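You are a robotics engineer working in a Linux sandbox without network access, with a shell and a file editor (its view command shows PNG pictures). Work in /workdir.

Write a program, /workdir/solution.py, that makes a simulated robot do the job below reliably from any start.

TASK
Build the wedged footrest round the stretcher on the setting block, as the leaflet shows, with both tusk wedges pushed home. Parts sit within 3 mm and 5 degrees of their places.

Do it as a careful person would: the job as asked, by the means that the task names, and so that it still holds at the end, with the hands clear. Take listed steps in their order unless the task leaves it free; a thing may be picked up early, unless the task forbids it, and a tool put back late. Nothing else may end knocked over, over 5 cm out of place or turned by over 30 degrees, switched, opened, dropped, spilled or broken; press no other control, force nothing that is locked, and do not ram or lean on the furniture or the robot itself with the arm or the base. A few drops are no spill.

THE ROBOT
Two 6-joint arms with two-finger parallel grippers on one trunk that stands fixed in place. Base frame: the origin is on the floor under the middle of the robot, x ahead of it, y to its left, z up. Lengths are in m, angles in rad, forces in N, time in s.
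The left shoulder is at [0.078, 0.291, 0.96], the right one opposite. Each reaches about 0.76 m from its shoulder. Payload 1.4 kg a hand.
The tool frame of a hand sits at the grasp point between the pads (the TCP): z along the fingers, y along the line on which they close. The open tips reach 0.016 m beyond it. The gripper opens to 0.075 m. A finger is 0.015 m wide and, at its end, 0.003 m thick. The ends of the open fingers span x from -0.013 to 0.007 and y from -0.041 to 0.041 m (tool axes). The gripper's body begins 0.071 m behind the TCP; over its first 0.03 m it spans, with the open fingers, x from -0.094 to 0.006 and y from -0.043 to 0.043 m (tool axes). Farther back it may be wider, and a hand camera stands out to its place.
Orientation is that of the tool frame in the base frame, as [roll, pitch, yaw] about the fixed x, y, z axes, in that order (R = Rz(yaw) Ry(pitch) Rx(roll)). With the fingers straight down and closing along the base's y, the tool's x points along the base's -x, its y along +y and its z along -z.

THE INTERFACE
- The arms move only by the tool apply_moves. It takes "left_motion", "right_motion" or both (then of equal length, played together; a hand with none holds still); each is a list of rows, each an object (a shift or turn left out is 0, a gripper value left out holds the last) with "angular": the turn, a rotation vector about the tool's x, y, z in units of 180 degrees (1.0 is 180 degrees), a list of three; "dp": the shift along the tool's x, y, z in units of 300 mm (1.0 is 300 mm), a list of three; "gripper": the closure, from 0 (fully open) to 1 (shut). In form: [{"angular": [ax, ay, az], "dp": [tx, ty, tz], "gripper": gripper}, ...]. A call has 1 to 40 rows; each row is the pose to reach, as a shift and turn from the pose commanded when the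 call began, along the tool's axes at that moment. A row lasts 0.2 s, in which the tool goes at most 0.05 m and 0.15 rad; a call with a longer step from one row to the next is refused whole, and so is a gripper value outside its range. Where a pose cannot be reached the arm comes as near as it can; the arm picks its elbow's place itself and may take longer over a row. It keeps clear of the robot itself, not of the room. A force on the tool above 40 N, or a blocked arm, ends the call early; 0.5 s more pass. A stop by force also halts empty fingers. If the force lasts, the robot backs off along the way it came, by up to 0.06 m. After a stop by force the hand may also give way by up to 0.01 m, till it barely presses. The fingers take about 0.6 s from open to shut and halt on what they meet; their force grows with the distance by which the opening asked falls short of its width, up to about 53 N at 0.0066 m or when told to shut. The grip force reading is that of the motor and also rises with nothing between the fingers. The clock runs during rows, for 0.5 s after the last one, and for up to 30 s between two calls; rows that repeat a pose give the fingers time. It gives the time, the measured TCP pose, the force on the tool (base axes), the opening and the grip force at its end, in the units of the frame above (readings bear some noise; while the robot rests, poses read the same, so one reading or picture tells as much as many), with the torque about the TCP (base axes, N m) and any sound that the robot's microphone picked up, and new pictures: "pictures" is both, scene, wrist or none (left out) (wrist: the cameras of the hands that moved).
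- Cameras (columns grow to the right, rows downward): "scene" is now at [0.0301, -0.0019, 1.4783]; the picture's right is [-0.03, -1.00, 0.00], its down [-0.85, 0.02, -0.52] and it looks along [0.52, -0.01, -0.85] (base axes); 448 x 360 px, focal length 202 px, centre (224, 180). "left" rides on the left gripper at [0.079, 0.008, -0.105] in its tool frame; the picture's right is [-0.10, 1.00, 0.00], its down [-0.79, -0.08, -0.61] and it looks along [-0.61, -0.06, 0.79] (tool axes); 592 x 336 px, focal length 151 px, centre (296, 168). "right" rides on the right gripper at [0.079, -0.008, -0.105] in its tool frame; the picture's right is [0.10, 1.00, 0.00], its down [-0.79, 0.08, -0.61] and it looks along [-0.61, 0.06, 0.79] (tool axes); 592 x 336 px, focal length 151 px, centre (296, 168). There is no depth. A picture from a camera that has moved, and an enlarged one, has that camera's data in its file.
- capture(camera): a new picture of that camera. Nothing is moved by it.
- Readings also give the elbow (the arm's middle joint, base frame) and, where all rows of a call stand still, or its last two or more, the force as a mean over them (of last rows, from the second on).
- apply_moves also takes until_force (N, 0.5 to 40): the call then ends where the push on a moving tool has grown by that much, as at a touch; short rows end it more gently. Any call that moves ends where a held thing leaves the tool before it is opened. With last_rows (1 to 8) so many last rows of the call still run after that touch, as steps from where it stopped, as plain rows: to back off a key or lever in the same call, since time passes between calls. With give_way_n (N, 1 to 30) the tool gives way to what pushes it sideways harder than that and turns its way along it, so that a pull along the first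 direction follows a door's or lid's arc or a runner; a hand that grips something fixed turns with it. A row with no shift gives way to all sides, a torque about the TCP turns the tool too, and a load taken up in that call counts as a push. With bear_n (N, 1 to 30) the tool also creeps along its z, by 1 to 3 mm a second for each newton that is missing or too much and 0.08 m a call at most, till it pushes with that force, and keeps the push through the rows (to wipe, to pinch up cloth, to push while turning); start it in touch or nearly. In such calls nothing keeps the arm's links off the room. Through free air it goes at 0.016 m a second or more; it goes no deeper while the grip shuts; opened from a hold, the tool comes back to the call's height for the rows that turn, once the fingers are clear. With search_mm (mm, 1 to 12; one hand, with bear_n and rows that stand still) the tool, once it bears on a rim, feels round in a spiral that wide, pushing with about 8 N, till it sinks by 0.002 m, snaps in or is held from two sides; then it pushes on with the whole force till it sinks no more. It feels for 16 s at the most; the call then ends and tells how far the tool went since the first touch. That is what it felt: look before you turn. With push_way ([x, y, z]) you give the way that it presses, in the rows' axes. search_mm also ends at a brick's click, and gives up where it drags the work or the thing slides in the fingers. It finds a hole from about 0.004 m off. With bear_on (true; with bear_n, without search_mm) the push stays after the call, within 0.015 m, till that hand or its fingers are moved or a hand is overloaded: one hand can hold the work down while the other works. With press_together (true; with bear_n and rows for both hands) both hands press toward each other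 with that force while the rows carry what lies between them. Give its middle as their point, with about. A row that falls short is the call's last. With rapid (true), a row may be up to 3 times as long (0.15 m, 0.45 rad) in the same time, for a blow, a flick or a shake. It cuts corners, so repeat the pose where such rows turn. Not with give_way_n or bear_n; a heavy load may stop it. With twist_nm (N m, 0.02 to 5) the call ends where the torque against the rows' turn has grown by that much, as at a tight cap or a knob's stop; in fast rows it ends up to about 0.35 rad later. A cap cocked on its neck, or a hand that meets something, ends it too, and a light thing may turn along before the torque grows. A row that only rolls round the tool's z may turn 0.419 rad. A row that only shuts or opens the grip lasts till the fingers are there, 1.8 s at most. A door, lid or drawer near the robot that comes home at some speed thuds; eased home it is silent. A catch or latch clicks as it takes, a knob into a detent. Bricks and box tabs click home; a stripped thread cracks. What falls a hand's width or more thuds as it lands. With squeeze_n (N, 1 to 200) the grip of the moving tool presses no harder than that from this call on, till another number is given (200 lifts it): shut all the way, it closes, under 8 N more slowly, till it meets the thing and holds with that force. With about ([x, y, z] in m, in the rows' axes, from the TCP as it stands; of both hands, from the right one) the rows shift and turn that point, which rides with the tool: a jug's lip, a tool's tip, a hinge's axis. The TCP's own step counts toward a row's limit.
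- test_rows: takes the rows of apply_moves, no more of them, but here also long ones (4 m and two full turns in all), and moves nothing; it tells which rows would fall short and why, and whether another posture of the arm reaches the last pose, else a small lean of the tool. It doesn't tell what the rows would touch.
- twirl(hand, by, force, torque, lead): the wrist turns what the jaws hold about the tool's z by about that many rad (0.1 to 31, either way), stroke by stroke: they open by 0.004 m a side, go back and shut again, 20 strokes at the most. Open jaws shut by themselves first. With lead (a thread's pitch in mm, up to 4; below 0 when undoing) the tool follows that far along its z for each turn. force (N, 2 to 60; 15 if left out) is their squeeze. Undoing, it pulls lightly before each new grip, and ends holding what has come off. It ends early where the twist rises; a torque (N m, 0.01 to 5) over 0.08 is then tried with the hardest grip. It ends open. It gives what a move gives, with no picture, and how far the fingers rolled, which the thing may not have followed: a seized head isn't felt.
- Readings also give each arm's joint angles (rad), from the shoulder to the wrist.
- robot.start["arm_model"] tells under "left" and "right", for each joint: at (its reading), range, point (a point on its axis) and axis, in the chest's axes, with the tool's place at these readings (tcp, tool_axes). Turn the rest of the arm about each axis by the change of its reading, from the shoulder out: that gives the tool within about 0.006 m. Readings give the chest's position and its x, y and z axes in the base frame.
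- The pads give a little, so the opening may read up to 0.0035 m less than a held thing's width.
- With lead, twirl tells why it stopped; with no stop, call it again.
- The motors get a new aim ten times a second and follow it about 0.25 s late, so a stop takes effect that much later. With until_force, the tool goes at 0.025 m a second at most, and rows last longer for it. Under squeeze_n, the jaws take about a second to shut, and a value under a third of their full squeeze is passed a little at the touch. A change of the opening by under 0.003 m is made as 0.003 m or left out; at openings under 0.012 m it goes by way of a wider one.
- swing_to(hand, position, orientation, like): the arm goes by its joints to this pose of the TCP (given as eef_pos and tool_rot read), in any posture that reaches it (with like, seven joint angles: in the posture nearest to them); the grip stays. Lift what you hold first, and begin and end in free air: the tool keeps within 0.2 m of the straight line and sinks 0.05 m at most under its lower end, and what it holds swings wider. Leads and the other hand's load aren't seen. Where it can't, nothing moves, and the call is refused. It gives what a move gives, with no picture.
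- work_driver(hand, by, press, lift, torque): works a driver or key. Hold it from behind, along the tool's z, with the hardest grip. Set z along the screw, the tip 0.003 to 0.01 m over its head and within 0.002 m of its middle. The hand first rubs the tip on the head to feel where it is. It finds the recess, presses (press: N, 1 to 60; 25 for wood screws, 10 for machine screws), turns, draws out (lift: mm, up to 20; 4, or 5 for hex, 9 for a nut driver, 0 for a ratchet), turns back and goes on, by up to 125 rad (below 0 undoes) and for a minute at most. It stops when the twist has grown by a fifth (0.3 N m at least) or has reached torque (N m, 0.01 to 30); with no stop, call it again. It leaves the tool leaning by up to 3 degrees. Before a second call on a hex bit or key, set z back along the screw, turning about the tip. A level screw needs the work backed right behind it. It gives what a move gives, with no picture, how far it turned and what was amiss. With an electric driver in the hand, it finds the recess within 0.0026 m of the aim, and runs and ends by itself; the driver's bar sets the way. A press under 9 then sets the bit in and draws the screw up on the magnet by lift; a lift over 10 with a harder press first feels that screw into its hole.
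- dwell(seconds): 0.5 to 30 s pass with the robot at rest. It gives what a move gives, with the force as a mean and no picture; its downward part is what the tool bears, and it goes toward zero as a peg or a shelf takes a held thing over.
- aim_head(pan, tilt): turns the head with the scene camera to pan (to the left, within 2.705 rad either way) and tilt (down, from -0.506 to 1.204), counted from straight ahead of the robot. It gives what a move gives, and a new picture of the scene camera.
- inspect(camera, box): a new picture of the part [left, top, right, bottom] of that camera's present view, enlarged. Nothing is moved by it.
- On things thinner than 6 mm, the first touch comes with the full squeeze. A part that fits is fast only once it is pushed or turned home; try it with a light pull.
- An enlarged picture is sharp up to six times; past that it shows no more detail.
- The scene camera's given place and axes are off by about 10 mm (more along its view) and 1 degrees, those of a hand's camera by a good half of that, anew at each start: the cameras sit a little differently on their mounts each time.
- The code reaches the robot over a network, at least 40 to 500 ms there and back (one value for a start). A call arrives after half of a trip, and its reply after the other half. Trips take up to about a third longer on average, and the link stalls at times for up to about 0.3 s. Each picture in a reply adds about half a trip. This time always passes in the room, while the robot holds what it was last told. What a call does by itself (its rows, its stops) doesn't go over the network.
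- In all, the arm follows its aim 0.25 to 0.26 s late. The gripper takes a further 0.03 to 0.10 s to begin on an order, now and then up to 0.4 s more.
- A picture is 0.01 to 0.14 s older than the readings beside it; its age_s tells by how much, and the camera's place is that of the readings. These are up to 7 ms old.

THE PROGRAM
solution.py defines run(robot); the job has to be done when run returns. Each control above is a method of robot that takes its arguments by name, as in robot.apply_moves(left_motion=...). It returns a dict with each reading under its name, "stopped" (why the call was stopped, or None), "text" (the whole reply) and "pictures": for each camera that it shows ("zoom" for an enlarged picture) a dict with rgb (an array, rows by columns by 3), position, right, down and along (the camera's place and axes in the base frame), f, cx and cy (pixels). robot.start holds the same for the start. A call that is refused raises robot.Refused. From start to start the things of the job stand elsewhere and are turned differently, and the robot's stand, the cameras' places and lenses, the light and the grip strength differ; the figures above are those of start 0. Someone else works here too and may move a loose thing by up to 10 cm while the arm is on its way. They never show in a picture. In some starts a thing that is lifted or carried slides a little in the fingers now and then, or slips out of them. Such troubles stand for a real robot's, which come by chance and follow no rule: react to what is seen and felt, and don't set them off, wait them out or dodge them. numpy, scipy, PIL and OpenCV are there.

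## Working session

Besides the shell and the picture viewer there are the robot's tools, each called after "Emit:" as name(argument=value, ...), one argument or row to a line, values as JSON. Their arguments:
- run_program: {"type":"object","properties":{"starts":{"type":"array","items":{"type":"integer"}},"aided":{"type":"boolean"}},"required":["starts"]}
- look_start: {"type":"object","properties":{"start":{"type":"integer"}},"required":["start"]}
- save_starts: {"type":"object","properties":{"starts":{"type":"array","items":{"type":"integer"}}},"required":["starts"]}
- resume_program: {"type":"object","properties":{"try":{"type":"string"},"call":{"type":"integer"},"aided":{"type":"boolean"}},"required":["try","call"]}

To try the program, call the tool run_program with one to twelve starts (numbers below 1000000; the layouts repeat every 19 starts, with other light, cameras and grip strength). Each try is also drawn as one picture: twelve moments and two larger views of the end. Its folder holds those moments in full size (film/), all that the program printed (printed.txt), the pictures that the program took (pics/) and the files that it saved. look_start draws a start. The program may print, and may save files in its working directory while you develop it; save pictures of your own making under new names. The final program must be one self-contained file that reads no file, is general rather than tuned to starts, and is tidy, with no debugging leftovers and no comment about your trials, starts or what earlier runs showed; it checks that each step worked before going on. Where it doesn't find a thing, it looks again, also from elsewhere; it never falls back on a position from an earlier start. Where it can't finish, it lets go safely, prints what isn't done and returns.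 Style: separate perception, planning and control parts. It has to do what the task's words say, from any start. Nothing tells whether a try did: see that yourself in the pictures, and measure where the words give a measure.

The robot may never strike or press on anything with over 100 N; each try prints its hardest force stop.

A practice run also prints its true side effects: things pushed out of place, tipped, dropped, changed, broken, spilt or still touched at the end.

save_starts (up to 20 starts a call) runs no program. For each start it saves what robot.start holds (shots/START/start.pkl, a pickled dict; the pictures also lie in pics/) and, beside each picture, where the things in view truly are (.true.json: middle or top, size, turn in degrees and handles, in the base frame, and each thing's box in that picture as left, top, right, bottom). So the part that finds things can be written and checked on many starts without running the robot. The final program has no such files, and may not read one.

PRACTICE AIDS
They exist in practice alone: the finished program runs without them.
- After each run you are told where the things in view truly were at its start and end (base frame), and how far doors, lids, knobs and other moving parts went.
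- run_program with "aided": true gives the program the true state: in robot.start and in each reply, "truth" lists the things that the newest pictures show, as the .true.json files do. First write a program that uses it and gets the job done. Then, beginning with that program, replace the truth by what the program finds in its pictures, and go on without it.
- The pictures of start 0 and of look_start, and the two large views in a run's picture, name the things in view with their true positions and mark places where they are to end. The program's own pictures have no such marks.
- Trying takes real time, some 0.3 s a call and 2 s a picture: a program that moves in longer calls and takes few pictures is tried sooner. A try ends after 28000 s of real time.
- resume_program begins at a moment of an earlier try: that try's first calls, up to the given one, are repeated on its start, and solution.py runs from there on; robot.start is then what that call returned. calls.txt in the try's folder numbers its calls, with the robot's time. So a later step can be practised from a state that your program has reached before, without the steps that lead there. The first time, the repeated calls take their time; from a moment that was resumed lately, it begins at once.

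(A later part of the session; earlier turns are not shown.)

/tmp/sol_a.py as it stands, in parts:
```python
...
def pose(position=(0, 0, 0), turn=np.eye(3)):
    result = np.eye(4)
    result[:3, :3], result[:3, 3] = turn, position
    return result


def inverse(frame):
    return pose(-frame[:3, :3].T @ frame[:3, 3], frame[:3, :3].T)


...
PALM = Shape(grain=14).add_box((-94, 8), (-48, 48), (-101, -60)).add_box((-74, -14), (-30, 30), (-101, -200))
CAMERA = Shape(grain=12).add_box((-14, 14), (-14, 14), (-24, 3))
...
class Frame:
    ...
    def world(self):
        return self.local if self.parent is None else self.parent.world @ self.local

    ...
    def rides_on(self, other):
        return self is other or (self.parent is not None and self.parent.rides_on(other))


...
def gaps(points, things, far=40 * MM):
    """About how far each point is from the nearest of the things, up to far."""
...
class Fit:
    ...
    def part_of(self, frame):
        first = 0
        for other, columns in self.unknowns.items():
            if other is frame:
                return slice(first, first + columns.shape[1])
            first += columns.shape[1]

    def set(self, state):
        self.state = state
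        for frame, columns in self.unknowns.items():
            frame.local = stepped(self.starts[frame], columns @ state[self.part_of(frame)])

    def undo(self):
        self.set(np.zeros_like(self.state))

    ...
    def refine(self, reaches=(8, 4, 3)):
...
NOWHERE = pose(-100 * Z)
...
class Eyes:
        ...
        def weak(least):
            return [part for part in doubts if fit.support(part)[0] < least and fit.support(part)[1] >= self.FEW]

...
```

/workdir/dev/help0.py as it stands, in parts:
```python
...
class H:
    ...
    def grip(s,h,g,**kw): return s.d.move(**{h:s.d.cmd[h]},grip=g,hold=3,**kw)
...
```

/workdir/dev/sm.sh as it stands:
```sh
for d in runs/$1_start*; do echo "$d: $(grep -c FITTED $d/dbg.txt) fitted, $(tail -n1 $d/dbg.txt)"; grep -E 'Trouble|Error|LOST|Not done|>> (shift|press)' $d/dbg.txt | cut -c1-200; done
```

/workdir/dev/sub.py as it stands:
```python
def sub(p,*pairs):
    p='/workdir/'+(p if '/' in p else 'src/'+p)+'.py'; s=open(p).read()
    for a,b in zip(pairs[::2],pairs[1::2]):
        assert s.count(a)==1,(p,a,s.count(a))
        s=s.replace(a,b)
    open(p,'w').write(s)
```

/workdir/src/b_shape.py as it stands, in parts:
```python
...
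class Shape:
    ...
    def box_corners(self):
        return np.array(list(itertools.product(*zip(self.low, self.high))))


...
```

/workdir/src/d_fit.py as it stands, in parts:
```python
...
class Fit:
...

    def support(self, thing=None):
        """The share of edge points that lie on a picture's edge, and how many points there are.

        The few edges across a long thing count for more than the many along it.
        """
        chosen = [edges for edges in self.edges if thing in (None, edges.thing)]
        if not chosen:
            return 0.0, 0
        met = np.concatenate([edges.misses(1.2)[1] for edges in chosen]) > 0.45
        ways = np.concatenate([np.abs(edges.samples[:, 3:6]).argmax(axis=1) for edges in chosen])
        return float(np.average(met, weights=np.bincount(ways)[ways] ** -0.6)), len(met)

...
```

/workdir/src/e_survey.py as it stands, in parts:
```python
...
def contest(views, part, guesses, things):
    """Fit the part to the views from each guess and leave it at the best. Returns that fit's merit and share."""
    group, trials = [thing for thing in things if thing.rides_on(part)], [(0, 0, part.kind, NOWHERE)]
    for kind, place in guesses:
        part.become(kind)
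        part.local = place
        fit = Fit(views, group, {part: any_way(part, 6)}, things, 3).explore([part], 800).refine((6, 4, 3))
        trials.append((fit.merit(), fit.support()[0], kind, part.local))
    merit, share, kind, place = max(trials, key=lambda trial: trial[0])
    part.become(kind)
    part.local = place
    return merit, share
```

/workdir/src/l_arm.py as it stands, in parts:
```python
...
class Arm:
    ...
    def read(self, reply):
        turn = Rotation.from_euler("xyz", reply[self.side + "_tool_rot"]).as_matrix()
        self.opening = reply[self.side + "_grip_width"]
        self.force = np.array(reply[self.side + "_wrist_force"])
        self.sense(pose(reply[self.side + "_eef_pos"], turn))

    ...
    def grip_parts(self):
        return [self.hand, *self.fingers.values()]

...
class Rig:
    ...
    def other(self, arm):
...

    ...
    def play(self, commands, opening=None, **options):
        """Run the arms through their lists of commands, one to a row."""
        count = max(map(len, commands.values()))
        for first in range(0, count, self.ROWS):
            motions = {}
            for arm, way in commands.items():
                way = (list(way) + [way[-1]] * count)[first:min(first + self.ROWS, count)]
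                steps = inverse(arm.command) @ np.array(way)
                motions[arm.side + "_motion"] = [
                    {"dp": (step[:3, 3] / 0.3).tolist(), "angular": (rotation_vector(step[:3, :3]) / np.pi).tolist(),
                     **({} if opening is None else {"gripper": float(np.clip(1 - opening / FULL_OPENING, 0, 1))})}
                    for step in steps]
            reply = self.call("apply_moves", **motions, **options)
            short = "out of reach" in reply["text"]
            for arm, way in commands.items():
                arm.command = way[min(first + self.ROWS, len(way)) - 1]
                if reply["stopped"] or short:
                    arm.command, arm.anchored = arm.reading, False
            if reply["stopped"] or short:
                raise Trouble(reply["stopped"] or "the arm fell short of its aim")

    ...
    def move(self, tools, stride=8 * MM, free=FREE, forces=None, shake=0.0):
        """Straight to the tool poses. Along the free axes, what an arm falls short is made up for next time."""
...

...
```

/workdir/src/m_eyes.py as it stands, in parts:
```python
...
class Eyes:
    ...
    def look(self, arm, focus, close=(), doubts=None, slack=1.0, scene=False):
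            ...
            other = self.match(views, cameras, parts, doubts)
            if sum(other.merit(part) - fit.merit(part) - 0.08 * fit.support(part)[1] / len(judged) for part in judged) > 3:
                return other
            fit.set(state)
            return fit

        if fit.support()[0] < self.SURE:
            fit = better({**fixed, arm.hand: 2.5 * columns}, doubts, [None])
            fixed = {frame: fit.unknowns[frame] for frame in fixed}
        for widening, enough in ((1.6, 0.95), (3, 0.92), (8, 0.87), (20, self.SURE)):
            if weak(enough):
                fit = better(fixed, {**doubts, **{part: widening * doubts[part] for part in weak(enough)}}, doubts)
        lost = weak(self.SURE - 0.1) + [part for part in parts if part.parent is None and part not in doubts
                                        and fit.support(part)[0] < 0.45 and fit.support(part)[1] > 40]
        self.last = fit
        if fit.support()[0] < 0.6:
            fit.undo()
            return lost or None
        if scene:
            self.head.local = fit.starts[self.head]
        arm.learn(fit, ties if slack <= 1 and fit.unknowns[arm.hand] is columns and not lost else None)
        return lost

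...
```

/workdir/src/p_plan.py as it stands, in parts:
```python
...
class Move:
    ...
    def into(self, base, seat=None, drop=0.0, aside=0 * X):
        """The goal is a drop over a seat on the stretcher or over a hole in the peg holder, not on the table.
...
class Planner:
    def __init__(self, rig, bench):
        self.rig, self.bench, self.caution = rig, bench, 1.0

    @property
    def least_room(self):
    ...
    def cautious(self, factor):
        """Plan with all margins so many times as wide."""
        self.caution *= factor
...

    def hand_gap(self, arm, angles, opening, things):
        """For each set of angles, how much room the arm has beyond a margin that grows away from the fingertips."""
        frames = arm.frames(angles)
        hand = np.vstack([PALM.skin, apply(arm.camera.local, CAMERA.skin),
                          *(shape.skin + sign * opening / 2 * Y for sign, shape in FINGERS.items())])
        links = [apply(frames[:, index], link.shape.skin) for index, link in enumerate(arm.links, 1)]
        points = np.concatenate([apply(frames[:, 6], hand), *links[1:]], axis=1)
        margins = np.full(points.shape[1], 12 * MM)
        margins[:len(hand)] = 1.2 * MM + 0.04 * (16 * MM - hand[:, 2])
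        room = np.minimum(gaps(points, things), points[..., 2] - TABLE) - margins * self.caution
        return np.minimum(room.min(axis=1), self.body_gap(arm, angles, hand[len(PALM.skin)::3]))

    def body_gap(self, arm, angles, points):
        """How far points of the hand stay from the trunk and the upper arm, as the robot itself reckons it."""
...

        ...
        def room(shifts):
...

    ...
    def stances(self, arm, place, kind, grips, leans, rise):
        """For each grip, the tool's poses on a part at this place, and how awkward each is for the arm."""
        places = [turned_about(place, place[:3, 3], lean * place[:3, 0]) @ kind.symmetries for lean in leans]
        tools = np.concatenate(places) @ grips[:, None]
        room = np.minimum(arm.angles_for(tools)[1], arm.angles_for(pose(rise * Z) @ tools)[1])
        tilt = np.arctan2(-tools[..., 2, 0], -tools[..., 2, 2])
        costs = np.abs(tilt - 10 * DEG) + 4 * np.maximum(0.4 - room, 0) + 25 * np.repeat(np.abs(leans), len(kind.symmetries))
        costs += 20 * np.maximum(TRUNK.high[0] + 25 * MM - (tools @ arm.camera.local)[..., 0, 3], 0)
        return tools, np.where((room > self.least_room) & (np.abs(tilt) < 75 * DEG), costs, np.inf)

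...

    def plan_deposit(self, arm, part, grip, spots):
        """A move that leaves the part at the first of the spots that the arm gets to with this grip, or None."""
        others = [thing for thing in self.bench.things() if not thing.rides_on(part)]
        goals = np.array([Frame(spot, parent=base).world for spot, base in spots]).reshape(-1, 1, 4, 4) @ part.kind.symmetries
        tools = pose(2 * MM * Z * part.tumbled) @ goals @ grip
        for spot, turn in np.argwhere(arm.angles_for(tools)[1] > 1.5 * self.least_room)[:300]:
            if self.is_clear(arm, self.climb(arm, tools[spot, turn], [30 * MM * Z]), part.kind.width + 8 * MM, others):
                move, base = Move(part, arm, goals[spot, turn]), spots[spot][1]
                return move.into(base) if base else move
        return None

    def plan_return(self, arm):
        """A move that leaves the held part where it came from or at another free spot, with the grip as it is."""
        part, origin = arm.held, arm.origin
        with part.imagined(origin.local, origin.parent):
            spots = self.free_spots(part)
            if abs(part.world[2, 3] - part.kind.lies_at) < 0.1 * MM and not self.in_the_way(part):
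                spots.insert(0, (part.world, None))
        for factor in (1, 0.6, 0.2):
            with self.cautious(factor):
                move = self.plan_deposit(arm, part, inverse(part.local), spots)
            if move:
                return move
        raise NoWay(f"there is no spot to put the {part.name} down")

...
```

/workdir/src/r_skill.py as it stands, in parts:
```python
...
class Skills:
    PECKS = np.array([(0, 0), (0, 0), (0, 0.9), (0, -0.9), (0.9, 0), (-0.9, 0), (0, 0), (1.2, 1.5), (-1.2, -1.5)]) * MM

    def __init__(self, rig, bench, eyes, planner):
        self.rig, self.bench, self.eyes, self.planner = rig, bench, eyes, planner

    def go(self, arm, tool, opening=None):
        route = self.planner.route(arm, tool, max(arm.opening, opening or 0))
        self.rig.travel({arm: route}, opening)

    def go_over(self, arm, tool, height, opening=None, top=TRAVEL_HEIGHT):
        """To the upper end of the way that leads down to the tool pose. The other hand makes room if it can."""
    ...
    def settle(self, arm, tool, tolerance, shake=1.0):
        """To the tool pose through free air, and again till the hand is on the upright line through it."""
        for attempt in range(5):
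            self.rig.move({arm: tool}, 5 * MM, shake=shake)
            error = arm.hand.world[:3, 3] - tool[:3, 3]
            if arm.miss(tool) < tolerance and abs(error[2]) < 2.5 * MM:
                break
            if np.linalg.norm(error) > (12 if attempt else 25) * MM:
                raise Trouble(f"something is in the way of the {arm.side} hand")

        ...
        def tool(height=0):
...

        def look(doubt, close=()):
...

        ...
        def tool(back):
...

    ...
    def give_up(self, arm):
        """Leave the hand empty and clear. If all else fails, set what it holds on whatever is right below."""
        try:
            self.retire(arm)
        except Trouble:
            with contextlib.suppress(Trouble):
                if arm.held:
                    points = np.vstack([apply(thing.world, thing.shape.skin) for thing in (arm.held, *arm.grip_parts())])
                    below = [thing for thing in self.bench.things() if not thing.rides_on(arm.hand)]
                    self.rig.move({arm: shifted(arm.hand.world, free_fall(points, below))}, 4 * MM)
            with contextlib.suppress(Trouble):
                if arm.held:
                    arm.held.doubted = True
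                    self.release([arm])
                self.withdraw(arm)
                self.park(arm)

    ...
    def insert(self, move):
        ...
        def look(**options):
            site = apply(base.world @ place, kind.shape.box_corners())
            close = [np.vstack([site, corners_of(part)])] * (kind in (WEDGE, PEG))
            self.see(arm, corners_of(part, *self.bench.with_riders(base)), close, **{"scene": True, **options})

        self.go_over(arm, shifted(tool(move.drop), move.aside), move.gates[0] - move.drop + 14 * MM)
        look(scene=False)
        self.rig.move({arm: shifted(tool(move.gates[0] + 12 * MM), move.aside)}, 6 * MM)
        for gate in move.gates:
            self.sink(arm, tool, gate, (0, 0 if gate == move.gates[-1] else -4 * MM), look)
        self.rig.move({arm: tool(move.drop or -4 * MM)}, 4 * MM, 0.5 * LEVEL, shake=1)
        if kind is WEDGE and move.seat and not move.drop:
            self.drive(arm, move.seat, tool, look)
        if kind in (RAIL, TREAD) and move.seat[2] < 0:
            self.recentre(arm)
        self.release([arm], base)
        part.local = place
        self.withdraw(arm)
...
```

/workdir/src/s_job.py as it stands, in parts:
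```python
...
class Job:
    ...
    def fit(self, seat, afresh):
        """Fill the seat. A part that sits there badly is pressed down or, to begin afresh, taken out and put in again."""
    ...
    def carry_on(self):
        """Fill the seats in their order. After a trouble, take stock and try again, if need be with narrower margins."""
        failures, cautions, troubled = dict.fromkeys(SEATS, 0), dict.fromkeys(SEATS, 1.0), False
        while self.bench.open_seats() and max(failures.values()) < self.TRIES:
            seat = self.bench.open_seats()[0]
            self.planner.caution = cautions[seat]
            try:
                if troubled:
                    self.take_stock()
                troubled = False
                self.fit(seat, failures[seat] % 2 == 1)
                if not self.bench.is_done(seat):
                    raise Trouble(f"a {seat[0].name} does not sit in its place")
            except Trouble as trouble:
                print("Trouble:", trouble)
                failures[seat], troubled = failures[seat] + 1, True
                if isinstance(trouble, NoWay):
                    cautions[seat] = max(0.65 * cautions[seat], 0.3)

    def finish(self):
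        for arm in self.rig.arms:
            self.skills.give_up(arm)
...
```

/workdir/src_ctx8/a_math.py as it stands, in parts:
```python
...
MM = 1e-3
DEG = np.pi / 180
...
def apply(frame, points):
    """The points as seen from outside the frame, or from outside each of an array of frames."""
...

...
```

View /workdir/v/a.png

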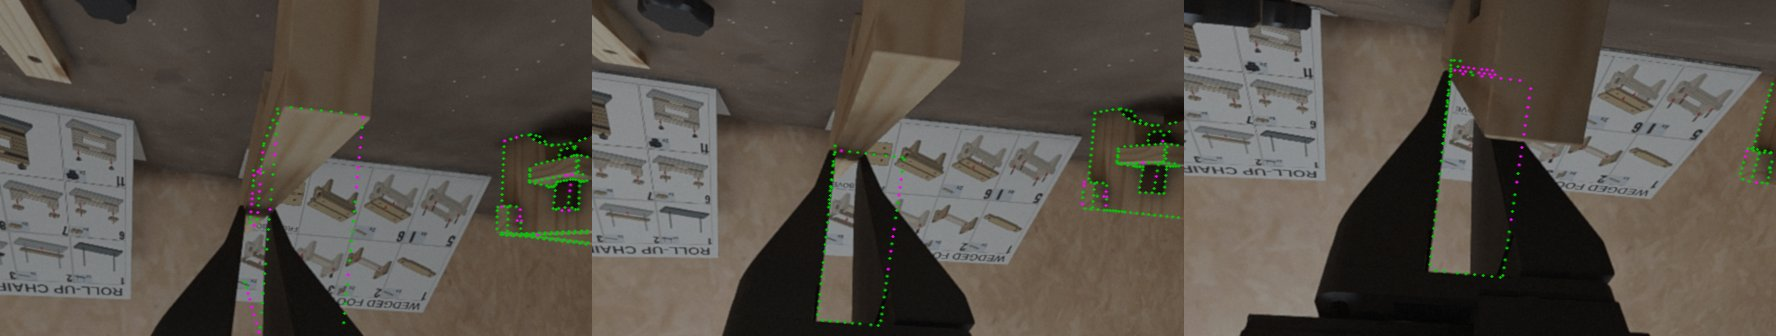

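```bash
cd /workdir; cp -r src src_ctx10; cat dev/sub.py; cat > /tmp/e1.py <<'E'
exec(open('dev/sub.py').read())
sub('d_fit','''    def support(self, thing=None):''','''    def hop(self, frame, stride=3.5 * MM):
        """Begin anew with the frame a stride off to each side, for as long as that leads to a plainly better fit."""
        part, steps = self.part_of(frame), np.linalg.pinv(self.unknowns[frame])[:, :3].T * stride
        best = self.merit(), self.state
        for _ in range(3):
            least, centre = best[0] + 0.04 * self.support()[1], best[1][part]
            for step in (*steps, *-steps):
                self.set(np.eye(len(self.state))[:, part] @ (centre + step))
                merit = self.refine((12, 8, 4, 3)).merit()
                if merit > max(least, best[0]):
                    best = merit, self.state
            self.set(best[1])
            self.refine((3,))
            if best[0] < least:
                break

    def support(self, thing=None):''')
sub('m_eyes','''            fixed = {frame: fit.unknowns[frame] for frame in fixed}
''','''            fixed = {frame: fit.unknowns[frame] for frame in fixed}
        if not scene and arm.held in weak(0.9):
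            fit.undo()
            return self.look(arm, focus, close, doubts, slack, scene=True)
        if fit.support()[0] < 0.94:
            fit.hop(arm.hand)
''')
sub('e_survey','''    group, trials = [thing for thing in things if thing.rides_on(part)], [(0, 0, part.kind, NOWHERE)]
''','''    group, trials = [thing for thing in things if thing.rides_on(part)], [(0, 0, part.kind, NOWHERE)]
    twins = [thing for thing in things if thing.name == part.name and thing is not part]
''','''        trials.append((fit.merit(), fit.support()[0], kind, part.local))
''','''        if gaps(apply(part.local, kind.shape.skin / 2), twins).min() > -2 * MM:
            trials.append((fit.merit(), fit.support()[0], kind, part.local))
''')
sub('r_skill','''(0, 0 if gate == move.gates[-1] else -4 * MM)''','''(0, 0 if gate == move.gates[-1] else -6 * MM)''',
'''            error = arm.hand.world[:3, 3] - tool[:3, 3]
''','''            arm.lag = np.clip(arm.lag, -self.FREE_LAG, self.FREE_LAG)
            error = arm.hand.world[:3, 3] - tool[:3, 3]
''','''(1.2, 1.5), (-1.2, -1.5)]) * MM
''','''(1.2, 1.5), (-1.2, -1.5)]) * MM
    FREE_LAG = np.r_[np.array([4, 5, 7]) * MM, np.full(3, 1 * DEG)]
''','''for thing in (arm.held, *arm.grip_parts())])''','''for thing in (arm.held, arm.camera, *arm.grip_parts())])''')
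sub('l_arm','''            short = "out of reach" in reply["text"]
''','''            short = any(str(min(self.ROWS, count - first)) in re.findall(r"\\d+", rows)
                        for rows in re.findall(r"out of reach[^(\\n]*", reply["text"]))
''')
E
python3 /tmp/e1.py; head -20 src/a_math.py; grep -rh -o -E "out of reach[^(]*\(.{0,120}" runs/*/printed.txt runs/*/dbg.txt runs/*/*.txt 2>/dev/null | sort | uniq -c | sort -rn | head; python3 - <<'E'
import pickle,glob,re,collections
c=collections.Counter()
for f in sorted(glob.glob('/workdir/runs/00*_start*/*.pkl')+glob.glob('/workdir/runs/01[0-5]*_start*/log.pkl')):
    b=open(f,'rb').read()
    for m in re.findall(rb'out of reach[^\n]{0,200}',b): c[m[:170]]+=1
for k,v in c.most_common(12): print(v,k)
E
```

```text
def sub(p,*pairs):
    p='/workdir/'+(p if '/' in p else 'src/'+p)+'.py'; s=open(p).read()
    for a,b in zip(pairs[::2],pairs[1::2]):
        assert s.count(a)==1,(p,a,s.count(a))
        s=s.replace(a,b)
    open(p,'w').write(s)
"""Builds the wedged footrest round the stretcher on the setting block.

The file has four parts: geometry, perception (shapes fitted to picture edges), control (the
soft arms) and planning (grasps, ways and the steps of the leaflet).
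"""
import contextlib
import functools
import itertools

import cv2
import numpy as np
from scipy.spatial import ConvexHull
from scipy.spatial.transform import Rotation

# ======================================================================================
# Geometry
# ======================================================================================

MM = 1e-3
DEG = np.pi / 180
1 b'out of reach, approached as far as the arm can: row 2 (row 2: the arm would meet the other arm; short by 0.011 m and 0.07 rad)'
1 b'out of reach, approached as far as the arm can\x94\x8cNrow 2 (row 2: the arm would meet the other arm; short by 0.011 m and 0.07 rad)\x94\x8c/right joints allow a turn about the tool'
1 b'out of reach, approached as far as the arm can: row 6 (row 6: the arm would meet the other arm; short by 0.0 m and 0.052 rad)'
1 b'out of reach, approached as far as the arm can\x94\x8cMrow 6 (row 6: the arm would meet the other arm; short by 0.0 m and 0.052 rad)\x94\x8c\rright_eef_pos\x94]\x94(G?\xdb\xb7\xe9\x0f\xf9rGG\xbf\x9e\x9e\x1b\x08\x9a\x02uG?\xebm\\\xfa'
1 b'out of reach, approached as far as the arm can: row 1 (row 1: the arm would meet the other arm; short by 0.001 m and 0.122 rad)'
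1 b'out of reach, approached as far as the arm can\x94\x8cOrow 1 (row 1: the arm would meet the other arm; short by 0.001 m and 0.122 rad)\x94\x8c\rright_eef_pos\x94]\x94(G?\xdb\xb9\x8c~($\x0bG\xbf\x9e\x9e\x1b\x08\x9a\x02uG?\xebm'
1 b'out of reach, approached as far as the arm can: row 12 (row 12: the arm is stretched; short by 0.013 m and 0.017 rad)'
1 b"out of reach, approached as far as the arm can\x94\x8cErow 12 (row 12: the arm is stretched; short by 0.013 m and 0.017 rad)\x94\x8c/right joints allow a turn about the tool's z of\x94]"
```

```bash
cd /workdir; cp src_ctx10/l_arm.py src/l_arm.py; cat > /tmp/e2.py <<'E'
exec(open('dev/sub.py').read())
sub('p_plan','''        return np.minimum(room.min(axis=1), self.body_gap(arm, angles, hand[len(PALM.skin)::3]))
''','''        outermost = np.vstack([apply(arm.camera.local, CAMERA.box_corners()), hand[len(PALM.skin) + len(CAMERA.skin)::3]])
        return np.minimum(room.min(axis=1), self.body_gap(arm, angles, outermost) - 2 * MM * self.caution)
''','''        self.rig, self.bench, self.caution = rig, bench, 1.0
''','''        self.rig, self.bench, self.caution = rig, bench, 1.0
        self.shunned = []
''','''        return tools, np.where((room >''','''        for other in self.shunned:
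            near = np.linalg.norm(tools[..., :2, 3] - other[:2, 3], axis=-1) < 25 * MM
            costs += 1.5 * (near & (np.abs(tools[..., :3, :3] - other[:3, :3]).max(axis=(-2, -1)) < 0.25))
        return tools, np.where((room >''',
'''    def plan_deposit(self, arm, part, grip, spots):
        """A move that leaves the part at the first of the spots that the arm gets to with this grip, or None."""''',
'''    def plan_deposit(self, arm, part, grip, spots, drop=0.0):
        """A move that leaves the part a drop over the first of the spots that the arm gets to with this grip, or None."""''',
'''        tools = pose(2 * MM * Z * part.tumbled) @ goals @ grip
''','''        goals = pose(drop * Z) @ goals
        tools = pose(2 * MM * Z * part.tumbled) @ goals @ grip
''','''                return move.into(base) if base else move
        return None

    def plan_return''','''                return move.into(base, drop=drop) if base else move
        return None

    def plan_return''',
'''        for factor in (1, 0.6, 0.2):
            with self.cautious(factor):
                move = self.plan_deposit(arm, part, inverse(part.local), spots)''','''        for factor, drop in ((1, 0), (0.6, 0), (0.2, 0), (0.2, 4), (0.2, 9), (0.2, 16), (0.2, 30)):
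            with self.cautious(factor):
                move = self.plan_deposit(arm, part, inverse(part.local), spots, drop * MM)''')
sub('s_job','''                    cautions[seat] = max(0.65 * cautions[seat], 0.3)
''','''                    cautions[seat] = max(0.65 * cautions[seat], 0.3)
                elif failures[seat] > 1:
                    self.planner.shunned += [arm.hand.world for arm in self.rig.arms]
''','''        """Fill the seats in their order. After a trouble, take stock and try again, if need be with narrower margins."""''',
'''        """Fill the seats in their order. After a trouble, take stock and try again: with narrower margins or another grip."""''')
E
python3 /tmp/e2.py; python3 dev/build.py moves; grep -n 'def box_corners' -A6 src/b_shape.py; sed -n 1,60p dev/t17.py | cut -c1-200; cat dev/t42.py
```

```text
2679 lines
83:    def box_corners(self):
84-        return np.array(list(itertools.product(*zip(self.low, self.high))))
85-
86-
87-def circle(centre, radius, count=24):
88-    angles = np.arange(count) * 2 * np.pi / count
89-    return np.array(centre) + radius * np.c_[np.cos(angles), np.sin(angles)]
import json,pickle,time,sys
exec(open('/workdir/solution.py').read())
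def layout(s):
    t=json.load(open(f'/workdir/shots/{s}/pics/000_scene.true.json'))['things']
    for h in ('left','right'):
        for x in json.load(open(f'/workdir/shots/{s}/pics/000_{h}.true.json'))['things']:
            if not any(x['centre']==y['centre'] for y in t): t.append(x)
    return t
class Fake:
    def __init__(s,st): s.start=st; s.log=[0]
class FakeTable(TableMap):
    def __init__(s,st):
        P=s.points(0)-st[:3,3]; ok=(P[...,0]>-0.27)&(P[...,0]<0.3)&(P[...,1]>-0.52)&(P[...,1]<0.47)
        s.bare=cv2.distanceTransform(ok.astype(np.uint8),cv2.DIST_L2,3)*s.CELL
def make(s):
    _G['rec']=F=Fake(pickle.load(open(f'/workdir/shots/{s}/start.pkl','rb'))); J=Job(F); b=J.bench; T=layout(s); used=[]
    P=lambda t:upright(t['centre'],t['yaw']*DEG)
    for p in b.parts:
        if p.parent is None:
            c=[t for t in T if KINDS.get(t['name']) is p.kind and t not in used]
            if c: p.local=P(c[0]); used.append(c[0])
            else:
                a,c=[P(t) for t in T if t['name']=='tusk wedge']; p.local=upright(np.r_[(a[:2,3]+c[:2,3])/2-0.0028*a[:2,0],0.749],yaw_of(a))
    b.block.attach(None); st=b.stretcher.world; b.table=FakeTable(st)
    b.leaflets=[Frame(upright((st[0,3]+0.16,st[1,3],0.74),0),Shape(grain=100).add_solid([(x,y,z) for x,z in ((0,0),(95,275),(200,275),(200,0)) for y in (-250,250)]))]
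    b.leaflets=[]
    if s<10:
        L=pickle.load(open(f'/workdir/runs/014_start{s+19}/log.pkl','rb')); D=lambda p:dict(p,rgb=cv2.imdecode(p['rgb'],1)); w=D(L[6]['r']['pictures']['scene']); h=Frame(camera_pose(w))
        b.table=TableMap(View(w,h),[View(D(l['r']['pictures']['zoom']),h) for l in L[7:15]]); b.leaflets=b.table.find_leaflets(); b.table.mark_bare(b.parts)
    def put(m): print('   SHIFT',m.part.name,m.arm.side,'lean',round(np.linalg.norm(difference(m.take,m.grip)[3:])/DEG),np.round(m.way_out[-1]*1e3),_six(difference(m.goal,m.part.world))[[0,1,5]]); m.p
    def pick(m): J.m=m
    J.skills.pick=pick; J.skills.deliver=put; b.holder_home=b.holder.world
    return J
if __name__=='__main__':
  _G['quiet']=True
  for s in map(int,sys.argv[1:]):
    J=make(s%19); b=J.bench; st=b.stretcher
    if s>18:
        rng=np.random.default_rng(s)
        for a in J.rig.arms: a.state=a.state+0.8*rng.standard_normal(17)*Arm.STATE_SPREAD
    t0=time.time(); out=[]
    try:
        t1=0
        def loosen(f):
            for c in (1,.65,.42,.3,.3):
                J.planner.caution=c
                try:
                    r=f()
                    if c<1: out.append(f'<<c{c}>>')
                    return r
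                except NoWay as e: err=e
            raise err
        loosen(J.clear_site); t1=time.time()-t0
        for seat in [SEATS[1],SEATS[0]]+SEATS[2:]:
            m=loosen(lambda:J.choose(seat)); t=m.part.world@m.grip; m.part.parent,m.part.local=st,m.place
            out.append(f"{seat[0].name[0]}{m.arm.side[0].upper()}{np.arctan2(-t[2,0],-t[2,2])/DEG:.0f}"+(f'/L{np.linalg.norm(m.lean)/DEG:.0f}' if m.lean.any() else '')+(f'/T{np.linalg.norm(difference(
    except Trouble as e: out.append('FAIL '+str(e))
    print('layout',s,' '.join(out),f'{t1:.0f}s {time.time()-t0:.0f}s')
"""offline planner with arm errors of real runs: t42.py layouts first last"""
exec(open('/workdir/dev/t17.py').read().split("if __name__")[0])
_G['quiet']=True; REAL=pickle.load(open('/workdir/dev/real.pkl','rb'))
def real(l,i):
    R=REAL[i]; J=make(l); b=J.bench; W=R['W']
    for p in [*b.parts,b.block,*b.leaflets]:
        if p.parent is None: p.local=W@p.local
    b.holder_home=b.holder.world
    for a,(state,mount) in zip(J.rig.arms,R['arms']): a.chain=Chain(R['st'],a.side); a.state=state; a.camera.local=mount
    return J
def dry(J):
    b=J.bench; out=[]
    def loosen(f):
        for c in (1,.65,.42,.3,.3):
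            J.planner.caution=c
            try:
                r=f()
                if c<1: out.append(f'<<c{c}>>')
                return r
            except NoWay as e: err=e
        raise err
    try:
        loosen(J.clear_site)
        for seat in [SEATS[1],SEATS[0]]+SEATS[2:]:
            m=loosen(lambda:J.choose(seat)); t=m.part.world@m.grip; m.part.parent,m.part.local=b.stretcher,m.place
            out.append(f"{seat[0].name[0]}{m.arm.side[0].upper()}{np.arctan2(-t[2,0],-t[2,2])/DEG:.0f}"+(f'/L{np.linalg.norm(m.lean)/DEG:.0f}' if m.lean.any() else '')+(f'/T{np.linalg.norm(difference(m.take,m.grip)[3:])/DEG:.0f}' if np.abs(m.take-m.grip).max()>0.01 else '')+('*' if len(m.way_out)>1 else '')+(f'/D{m.drop*1e3:.0f}' if m.drop else ''))
    except Trouble as e: out.append('FAIL '+str(e))
    return ' '.join(out)
if __name__=='__main__':
  for l in map(int,sys.argv[1].split(',')):
    for i in range(int(sys.argv[2]),min(len(REAL),int(sys.argv[3]))):
        t0=time.time(); print('layout',l,'real',i,dry(real(l,i)),f'{time.time()-t0:.0f}s')
```

Emit:
run_program(
  starts=[128,135,133,131,136,147,150,152],
  aided=true,
)

```text
start 128: the program ran to its end; ended at 513 s after 256 calls; force stops 0; side effects: foot rail0 is still touched; picture: runs/031_start128/film.png
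truly, at the start (base frame, m): leg board middle [0.599, 0.147, 0.8], turned -84.0 degrees; tusk wedge middle [0.348, 0.065, 0.777], turned -91.0 degrees; notched rail middle [0.454, 0.012, 0.756], turned 95.0 degrees; tread board middle [0.449, 0.229, 0.749], turned 3.0 degrees; leg board middle [0.508, -0.287, 0.8], turned -57.0 degrees; tusk wedge middle [0.342, -0.159, 0.777], turned -91.0 degrees; notched rail middle [0.509, -0.391, 0.756], turned 1.0 degrees; tread board middle [0.484, 0.32, 0.749], turned -5.0 degrees; walnut peg middle [0.347, 0.022, 0.766], turned -91.0 degrees; walnut peg middle [0.346, -0.022, 0.766], turned -91.0 degrees; walnut peg middle [0.345, -0.066, 0.766], turned -91.0 degrees; walnut peg middle [0.343, -0.11, 0.766], turned -91.0 degrees; peg holder middle [0.345, -0.044, 0.749], turned -91.0 degrees; tenoned stretcher middle [0.551, -0.05, 0.799], turned -90.0 degrees
truly, at the end (base frame, m): leg board middle [0.551, 0.05, 0.8], turned -90.0 degrees; tusk wedge middle [0.552, 0.068, 0.805], turned 90.0 degrees; notched rail middle [0.452, 0.011, 0.845], turned 96.0 degrees; tread board middle [0.449, 0.229, 0.749], turned 3.0 degrees; leg board middle [0.551, -0.15, 0.8], turned -90.0 degrees; tusk wedge middle [0.551, -0.168, 0.805], turned -90.0 degrees; notched rail middle [0.603, -0.05, 0.844], turned 90.0 degrees; tread board middle [0.484, 0.32, 0.749], turned -5.0 degrees; walnut peg middle [0.346, 0.022, 0.766], turned -92.0 degrees; walnut peg middle [0.345, -0.022, 0.766], turned -92.0 degrees; walnut peg middle [0.344, -0.066, 0.766], turned -92.0 degrees; walnut peg middle [0.342, -0.11, 0.766], turned -92.0 degrees; tenoned stretcher middle [0.551, -0.05, 0.799], turned -90.0 degrees; peg holder middle [0.344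, -0.044, 0.749], turned -92.0 degrees; leaflet middle [0.804, -0.193, 0.873], turned -96.0 degrees

start 135: the program ran to its end; ended at 543 s after 252 calls; force stops 0; side effects: foot rail1 is still touched; picture: runs/031_start135/film.png
truly, at the start (base frame, m): leg board middle [0.297, 0.305, 0.8], turned -84.0 degrees; tusk wedge middle [0.276, 0.199, 0.777], turned -78.0 degrees; notched rail middle [0.343, -0.167, 0.756], turned 8.0 degrees; tread board middle [0.315, 0.37, 0.749], turned -1.0 degrees; leg board middle [0.448, -0.079, 0.8], turned -99.0 degrees; tusk wedge middle [0.321, -0.02, 0.777], turned -78.0 degrees; notched rail middle [0.477, -0.232, 0.756], turned -1.0 degrees; tread board middle [0.399, 0.516, 0.749], turned 4.0 degrees; walnut peg middle [0.285, 0.157, 0.766], turned -78.0 degrees; walnut peg middle [0.294, 0.114, 0.766], turned -78.0 degrees; walnut peg middle [0.303, 0.071, 0.766], turned -78.0 degrees; walnut peg middle [0.312, 0.028, 0.766], turned -78.0 degrees; tenoned stretcher middle [0.401, 0.1, 0.799], turned -90.0 degrees; star knob middle [0.296, -0.46, 0.752], turned 90.0 degrees; peg holder middle [0.298, 0.092, 0.749], turned -78.0 degrees; star knob middle [0.376, -0.46, 0.752], turned 90.0 degrees
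truly, at the end (base frame, m): leg board middle [0.402, 0.199, 0.8], turned -90.0 degrees; tusk wedge middle [0.402, 0.217, 0.805], turned 90.0 degrees; notched rail middle [0.453, 0.098, 0.844], turned -90.0 degrees; tread board middle [0.315, 0.37, 0.749], turned -1.0 degrees; leg board middle [0.4, -0.001, 0.8], turned -90.0 degrees; tusk wedge middle [0.4, -0.019, 0.805], turned -90.0 degrees; notched rail middle [0.477, -0.234, 0.849], turned -2.0 degrees; tread board middle [0.399, 0.516, 0.749], turned 4.0 degrees; walnut peg middle [0.293, 0.158, 0.766], turned -91.0 degrees; walnut peg middle [0.293, 0.114, 0.766], turned -91.0 degrees; walnut peg middle [0.293, 0.07, 0.766], turned -90.0 degrees; walnut peg middle [0.292, 0.026, 0.766], turned -91.0 degrees; star knob middle [0.376, -0.46, 0.752], turned 90.0 degrees; star knob middle [0.296, -0.46, 0.752], turned 90.0 degrees; seat slat middle [0.349, -0.533, 0.75], turned 0.0 degrees; tenoned stretcher middle [0.401, 0.099, 0.799], turned -90.0 degrees

start 133: the program ran to its end; ended at 752 s after 458 calls; force stops 0; side effects: none; picture: runs/031_start133/film.png
truly, at the start (base frame, m): leg board middle [0.512, 0.18, 0.8], turned -86.0 degrees; tusk wedge middle [0.395, 0.027, 0.777], turned -81.0 degrees; notched rail middle [0.507, -0.302, 0.756], turned 4.0 degrees; tread board middle [0.503, 0.277, 0.749], turned -5.0 degrees; leg board middle [0.6, -0.232, 0.8], turned -74.0 degrees; tusk wedge middle [0.43, -0.194, 0.777], turned -81.0 degrees; notched rail middle [0.499, -0.423, 0.756], turned 148.0 degrees; tread board middle [0.491, 0.414, 0.749], turned -4.0 degrees; walnut peg middle [0.401, -0.015, 0.766], turned -81.0 degrees; walnut peg middle [0.409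, -0.059, 0.766], turned -81.0 degrees; walnut peg middle [0.416, -0.102, 0.766], turned -81.0 degrees; walnut peg middle [0.423, -0.145, 0.766], turned -81.0 degrees; peg holder middle [0.412, -0.08, 0.749], turned -81.0 degrees; tenoned stretcher middle [0.551, 0.0, 0.799], turned -90.0 degrees
truly, at the end (base frame, m): leg board middle [0.55, 0.099, 0.8], turned -90.0 degrees; tusk wedge middle [0.55, 0.117, 0.805], turned 90.0 degrees; notched rail middle [0.499, -0.001, 0.844], turned 90.0 degrees; tread board middle [0.586, 0.0, 0.869], turned -90.0 degrees; leg board middle [0.551, -0.101, 0.8], turned -90.0 degrees; tusk wedge middle [0.552, -0.119, 0.805], turned -90.0 degrees; notched rail middle [0.603, 0.0, 0.844], turned -90.0 degrees; tread board middle [0.494, 0.414, 0.749], turned -4.0 degrees; walnut peg middle [0.515, 0.099, 0.858], turned -150.0 degrees; walnut peg middle [0.517, -0.101, 0.858], turned -30.0 degrees; walnut peg middle [0.585, 0.1, 0.858], turned -56.0 degrees; walnut peg middle [0.586, -0.1, 0.858], turned 11.0 degrees; star knob middle [0.446, -0.56, 0.752], turned 90.0 degrees; seat slat middle [0.499, -0.633, 0.75], turned 1.0 degrees; star knob middle [0.526, -0.56, 0.752], turned 90.0 degrees; seat slat middle [0.496, -0.704, 0.75], turned 0.0 degrees

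start 131: the program ran to its end; ended at 501 s after 245 calls; force stops 0; side effects: foot rail0 is still touched; picture: runs/031_start131/film.png
truly, at the start (base frame, m): leg board middle [0.553, 0.276, 0.8], turned -85.0 degrees; tusk wedge middle [0.361, 0.276, 0.777], turned -94.0 degrees; notched rail middle [0.536, -0.221, 0.756], turned -180.0 degrees; tread board middle [0.532, 0.389, 0.749], turned 15.0 degrees; leg board middle [0.618, -0.077, 0.8], turned -98.0 degrees; tusk wedge middle [0.347, 0.052, 0.777], turned -94.0 degrees; notched rail middle [0.5, -0.364, 0.756], turned 11.0 degrees; tread board middle [0.505, 0.529, 0.749], turned -5.0 degrees; walnut peg middle [0.358, 0.233, 0.766], turned -94.0 degrees; walnut peg middle [0.356, 0.189, 0.766], turned -94.0 degrees; walnut peg middle [0.353, 0.145, 0.766], turned -94.0 degrees; walnut peg middle [0.35, 0.101, 0.766], turned -94.0 degrees; peg holder middle [0.354, 0.167, 0.749], turned -94.0 degrees; tenoned stretcher middle [0.551, 0.1, 0.799], turned -90.0 degrees
truly, at the end (base frame, m): leg board middle [0.551, 0.2, 0.8], turned -90.0 degrees; tusk wedge middle [0.551, 0.218, 0.805], turned 90.0 degrees; notched rail middle [0.533, -0.219, 0.843], turned 150.0 degrees; tread board middle [0.532, 0.389, 0.749], turned 15.0 degrees; leg board middle [0.552, 0.0, 0.8], turned -90.0 degrees; tusk wedge middle [0.552, -0.018, 0.805], turned -90.0 degrees; notched rail middle [0.5, -0.364, 0.756], turned 11.0 degrees; tread board middle [0.505, 0.529, 0.749], turned -5.0 degrees; walnut peg middle [0.358, 0.233, 0.766], turned -94.0 degrees; walnut peg middle [0.355, 0.189, 0.766], turned -94.0 degrees; walnut peg middle [0.352, 0.145, 0.766], turned -94.0 degrees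; walnut peg middle [0.349, 0.101, 0.766], turned -94.0 degrees; star knob middle [0.526, -0.46, 0.752], turned 90.0 degrees; star knob middle [0.446, -0.46, 0.752], turned 90.0 degrees; tenoned stretcher middle [0.551, 0.1, 0.799], turned -90.0 degrees; seat slat middle [0.499, -0.533, 0.75], turned 1.0 degrees

start 136: the program ran to its end; ended at 1262 s after 606 calls; force stops 0; side effects: none; picture: runs/031_start136/film.png
truly, at the start (base frame, m): leg board middle [0.567, 0.029, 0.8], turned -94.0 degrees; tusk wedge middle [0.391, 0.024, 0.777], turned -82.0 degrees; notched rail middle [0.388, -0.435, 0.756], turned 59.0 degrees; tread board middle [0.481, 0.113, 0.749], turned -5.0 degrees; leg board middle [0.563, -0.381, 0.8], turned -80.0 degrees; tusk wedge middle [0.424, -0.198, 0.777], turned -82.0 degrees; notched rail middle [0.609, -0.158, 0.756], turned 101.0 degrees; tread board middle [0.501, 0.25, 0.749], turned 6.0 degrees; walnut peg middle [0.397, -0.019, 0.766], turned -82.0 degrees; walnut peg middle [0.403, -0.062, 0.766], turned -82.0 degrees; walnut peg middle [0.41, -0.106, 0.766], turned -82.0 degrees; walnut peg middle [0.416, -0.15, 0.766], turned -82.0 degrees; peg holder middle [0.407, -0.084, 0.749], turned -82.0 degrees; tenoned stretcher middle [0.551, -0.15, 0.799], turned -90.0 degrees
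truly, at the end (base frame, m): leg board middle [0.551, -0.046, 0.8], turned -90.0 degrees; tusk wedge middle [0.55, -0.028, 0.805], turned 90.0 degrees; notched rail middle [0.604, -0.145, 0.844], turned 90.0 degrees; tread board middle [0.481, 0.113, 0.749], turned -5.0 degrees; leg board middle [0.552, -0.246, 0.8], turned -90.0 degrees; tusk wedge middle [0.552, -0.264, 0.805], turned -90.0 degrees; notched rail middle [0.651, -0.51, 0.756], turned 135.0 degrees; tread board middle [0.501, 0.25, 0.749], turned 6.0 degrees; walnut peg middle [0.395, -0.02, 0.766], turned -81.0 degrees; walnut peg middle [0.409, -0.106, 0.766], turned -81.0 degrees; walnut peg middle [0.416, -0.15, 0.766], turned -81.0 degrees; star knob middle [0.446, -0.71, 0.752], turned 90.0 degrees

start 147: the program ran to its end; ended at 886 s after 486 calls; force stops 0; side effects: none; picture: runs/031_start147/film.png
truly, at the start (base frame, m): leg board middle [0.6, 0.147, 0.8], turned -84.0 degrees; tusk wedge middle [0.348, 0.065, 0.777], turned -91.0 degrees; notched rail middle [0.454, 0.012, 0.756], turned 95.0 degrees; tread board middle [0.449, 0.228, 0.749], turned 3.0 degrees; leg board middle [0.508, -0.288, 0.8], turned -57.0 degrees; tusk wedge middle [0.342, -0.159, 0.777], turned -91.0 degrees; notched rail middle [0.509, -0.391, 0.756], turned 1.0 degrees; tread board middle [0.484, 0.32, 0.749], turned -5.0 degrees; walnut peg middle [0.347, 0.022, 0.766], turned -91.0 degrees; walnut peg middle [0.346, -0.022, 0.766], turned -91.0 degrees; walnut peg middle [0.345, -0.066, 0.766], turned -91.0 degrees; walnut peg middle [0.343, -0.11, 0.766], turned -91.0 degrees; peg holder middle [0.345, -0.044, 0.749], turned -91.0 degrees; tenoned stretcher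 middle [0.551, -0.05, 0.799], turned -90.0 degrees
truly, at the end (base frame, m): leg board middle [0.55, 0.051, 0.8], turned -90.0 degrees; tusk wedge middle [0.55, 0.069, 0.805], turned 90.0 degrees; notched rail middle [0.499, -0.049, 0.844], turned 90.0 degrees; tread board middle [0.586, -0.05, 0.869], turned 90.0 degrees; leg board middle [0.551, -0.149, 0.8], turned -90.0 degrees; tusk wedge middle [0.551, -0.167, 0.805], turned -90.0 degrees; notched rail middle [0.602, -0.049, 0.844], turned 90.0 degrees; tread board middle [0.515, -0.05, 0.869], turned -90.0 degrees; walnut peg middle [0.515, 0.051, 0.858], turned -169.0 degrees; walnut peg middle [0.586, -0.149, 0.858], turned -56.0 degrees; walnut peg middle [0.585, 0.051, 0.858], turned -101.0 degrees; walnut peg middle [0.516, -0.149, 0.858], turned -78.0 degrees; star knob middle [0.446, -0.61, 0.752], turned 90.0 degrees; seat slat middle [0.499, -0.683, 0.75], turned 1.0 degrees; star knob middle [0.526, -0.61, 0.752], turned 90.0 degrees

start 150: the program ran to its end; ended at 423 s after 229 calls; force stops 0; side effects: none; picture: runs/031_start150/film.png
truly, at the start (base frame, m): leg board middle [0.553, 0.276, 0.8], turned -85.0 degrees; tusk wedge middle [0.361, 0.276, 0.777], turned -94.0 degrees; notched rail middle [0.536, -0.221, 0.756], turned -180.0 degrees; tread board middle [0.532, 0.389, 0.749], turned 15.0 degrees; leg board middle [0.618, -0.077, 0.8], turned -98.0 degrees; tusk wedge middle [0.347, 0.052, 0.777], turned -94.0 degrees; notched rail middle [0.5, -0.364, 0.756], turned 11.0 degrees; tread board middle [0.505, 0.529, 0.749], turned -5.0 degrees; walnut peg middle [0.358, 0.233, 0.766], turned -94.0 degrees; walnut peg middle [0.356, 0.189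, 0.766], turned -94.0 degrees; walnut peg middle [0.353, 0.145, 0.766], turned -94.0 degrees; walnut peg middle [0.35, 0.101, 0.766], turned -94.0 degrees; peg holder middle [0.354, 0.167, 0.749], turned -94.0 degrees; tenoned stretcher middle [0.551, 0.1, 0.799], turned -90.0 degrees
truly, at the end (base frame, m): leg board middle [0.55, 0.2, 0.8], turned -90.0 degrees; tusk wedge middle [0.551, 0.218, 0.805], turned 90.0 degrees; notched rail middle [0.537, -0.222, 0.756], turned 150.0 degrees; tread board middle [0.532, 0.389, 0.749], turned 15.0 degrees; leg board middle [0.552, 0.001, 0.8], turned -90.0 degrees; tusk wedge middle [0.552, -0.017, 0.805], turned -90.0 degrees; notched rail middle [0.5, -0.364, 0.756], turned 11.0 degrees; tread board middle [0.505, 0.529, 0.749], turned -5.0 degrees; walnut peg middle [0.358, 0.233, 0.766], turned -94.0 degrees; walnut peg middle [0.355, 0.189, 0.766], turned -94.0 degrees; walnut peg middle [0.352, 0.145, 0.766], turned -94.0 degrees; walnut peg middle [0.349, 0.101, 0.766], turned -94.0 degrees; star knob middle [0.446, -0.46, 0.752], turned 90.0 degrees; seat slat middle [0.496, -0.604, 0.75], turned 0.0 degrees; seat slat middle [0.499, -0.533, 0.75], turned 1.0 degrees

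start 152: the program ran to its end; ended at 871 s after 472 calls; force stops 0; side effects: none; picture: runs/031_start152/film.png
truly, at the start (base frame, m): leg board middle [0.512, 0.18, 0.8], turned -86.0 degrees; tusk wedge middle [0.395, 0.027, 0.777], turned -81.0 degrees; notched rail middle [0.507, -0.302, 0.756], turned 4.0 degrees; tread board middle [0.504, 0.277, 0.749], turned -5.0 degrees; leg board middle [0.6, -0.232, 0.8], turned -74.0 degrees; tusk wedge middle [0.43, -0.194, 0.777], turned -81.0 degrees; notched rail middle [0.499, -0.423, 0.756], turned 148.0 degrees; tread board middle [0.492, 0.414, 0.749], turned -4.0 degrees; walnut peg middle [0.401, -0.015, 0.766], turned -81.0 degrees; walnut peg middle [0.408, -0.059, 0.766], turned -81.0 degrees; walnut peg middle [0.416, -0.102, 0.766], turned -81.0 degrees; walnut peg middle [0.423, -0.146, 0.766], turned -81.0 degrees; star knob middle [0.446, -0.56, 0.752], turned 90.0 degrees; tenoned stretcher middle [0.551, 0.0, 0.799], turned -90.0 degrees; peg holder middle [0.412, -0.08, 0.749], turned -81.0 degrees; star knob middle [0.526, -0.56, 0.752], turned 90.0 degrees
truly, at the end (base frame, m): leg board middle [0.551, 0.101, 0.8], turned -90.0 degrees; tusk wedge middle [0.55, 0.119, 0.805], turned 90.0 degrees; notched rail middle [0.499, 0.0, 0.844], turned 90.0 degrees; tread board middle [0.517, 0.0, 0.869], turned -90.0 degrees; leg board middle [0.552, -0.099, 0.8], turned -90.0 degrees; tusk wedge middle [0.552, -0.117, 0.805], turned -90.0 degrees; notched rail middle [0.603, 0.001, 0.844], turned -90.0 degrees; tread board middle [0.586, 0.001, 0.869], turned -90.0 degrees; walnut peg middle [0.586, 0.101, 0.858], turned -95.0 degrees; walnut peg middle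 [0.587, -0.099, 0.858], turned -10.0 degrees; walnut peg middle [0.517, -0.1, 0.858], turned -146.0 degrees; walnut peg middle [0.516, 0.1, 0.858], turned -79.0 degrees; star knob middle [0.446, -0.56, 0.752], turned 90.0 degrees; seat slat middle [0.499, -0.633, 0.75], turned 1.0 degrees; star knob middle [0.526, -0.56, 0.752], turned 90.0 degrees
```

```bash
cd /workdir; bash dev/sm.sh 031; tail -n 22 runs/031_start128/dbg.txt | cut -c1-200
```

```text
runs/031_start128: 4 fitted, END 256 742
[224] look r hand[0. 0. 0. 0. 0. 0.] str:0.81/81 peg:0.29/134 rai:0.85/74 tre:0.80/65 leg:0.44/163 rai:0.54/57 tre:0.42/36 peg:0.12/11 peg:0.57/13 peg:0.38/18 |  LOST ['peg holder'] (6.2s)
Trouble: the peg holder is not where it was
TypeError: _snap() takes from 3 to 5 positional arguments but 6 were given
TypeError: _snap() takes from 3 to 5 positional arguments but 6 were given
runs/031_start131: 3 fitted, END 245 781
[213] >> shift rail 
[213] >> shift rail 
Trouble: there is no way to bring a rail to its place
[224] >> shift rail 
[224] >> shift rail 
TypeError: _snap() takes from 3 to 5 positional arguments but 6 were given
TypeError: _snap() takes from 3 to 5 positional arguments but 6 were given
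runs/031_start133: 10 fitted, END 458 1005
Not done. Parts not in their places: tread
TypeError: _snap() takes from 3 to 5 positional arguments but 6 were given
runs/031_start135: 4 fitted, END 252 779
[30] >> shift peg holder 
TypeError: _snap() takes from 3 to 5 positional arguments but 6 were given
TypeError: _snap() takes from 3 to 5 positional arguments but 6 were given
runs/031_start136: 4 fitted, END 606 1540
[25] >> shift leg 
[47] >> shift rail 
[196] >> shift wedge 
Trouble: there is no way to bring a wedge to its place
[240] >> shift wedge 
[331] >> press  left 
[354] >> shift rail 
[354] >> shift rail 
Trouble: the rail does not go into its seat
[531] >> shift rail 
[531] >> shift rail 
Not done. Parts not in their places: rail, peg, peg, peg, peg, tread, tread
TypeError: _snap() takes from 3 to 5 positional arguments but 6 were given
runs/031_start147: 11 fitted, END 486 1099
runs/031_start150: 3 fitted, END 229 713
[190] >> shift rail 
[190] >> shift rail 
Trouble: there is no way to bring a rail to its place
[201] >> shift rail 
[201] >> shift rail 
Not done. Parts not in their places: rail, rail, peg, peg, peg, peg, tread, tread
TypeError: _snap() takes from 3 to 5 positional arguments but 6 were given
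runs/031_start152: 11 fitted, END 472 1070
    self.stand(move.arm, move.goal)
    ~~~~~~~~~~^^^^^^^^^^^^^^^^^^^^^
  File "solution.py", line 2607, in g
    r=f(self,*a,**k)
  File "solution.py", line 2153, in stand
    self.see(arm, corners_of(*near))
    ~~~~~~~~^^^^^^^^^^^^^^^^^^^^^^^^
  File "solution.py", line 2032, in see
    lost = self.eyes.look(arm, focus, close, **options)
  File "solution.py", line 2607, in g
    r=f(self,*a,**k)
  File "solution.py", line 2607, in g
    r=f(self,*a,**k)
  File "solution.py", line 1489, in look
    return self.look(arm, focus, close, doubts, slack, scene=True)
           ~~~~~~~~~^^^^^^^^^^^^^^^^^^^^^^^^^^^^^^^^^^^^^^^^^^^^^^
  File "solution.py", line 2606, in g
    c=before(self,*a,**k) if before else None
      ~~~~~~^^^^^^^^^^^^^
TypeError: _snap() takes from 3 to 5 positional arguments but 6 were given

END 256 742
```

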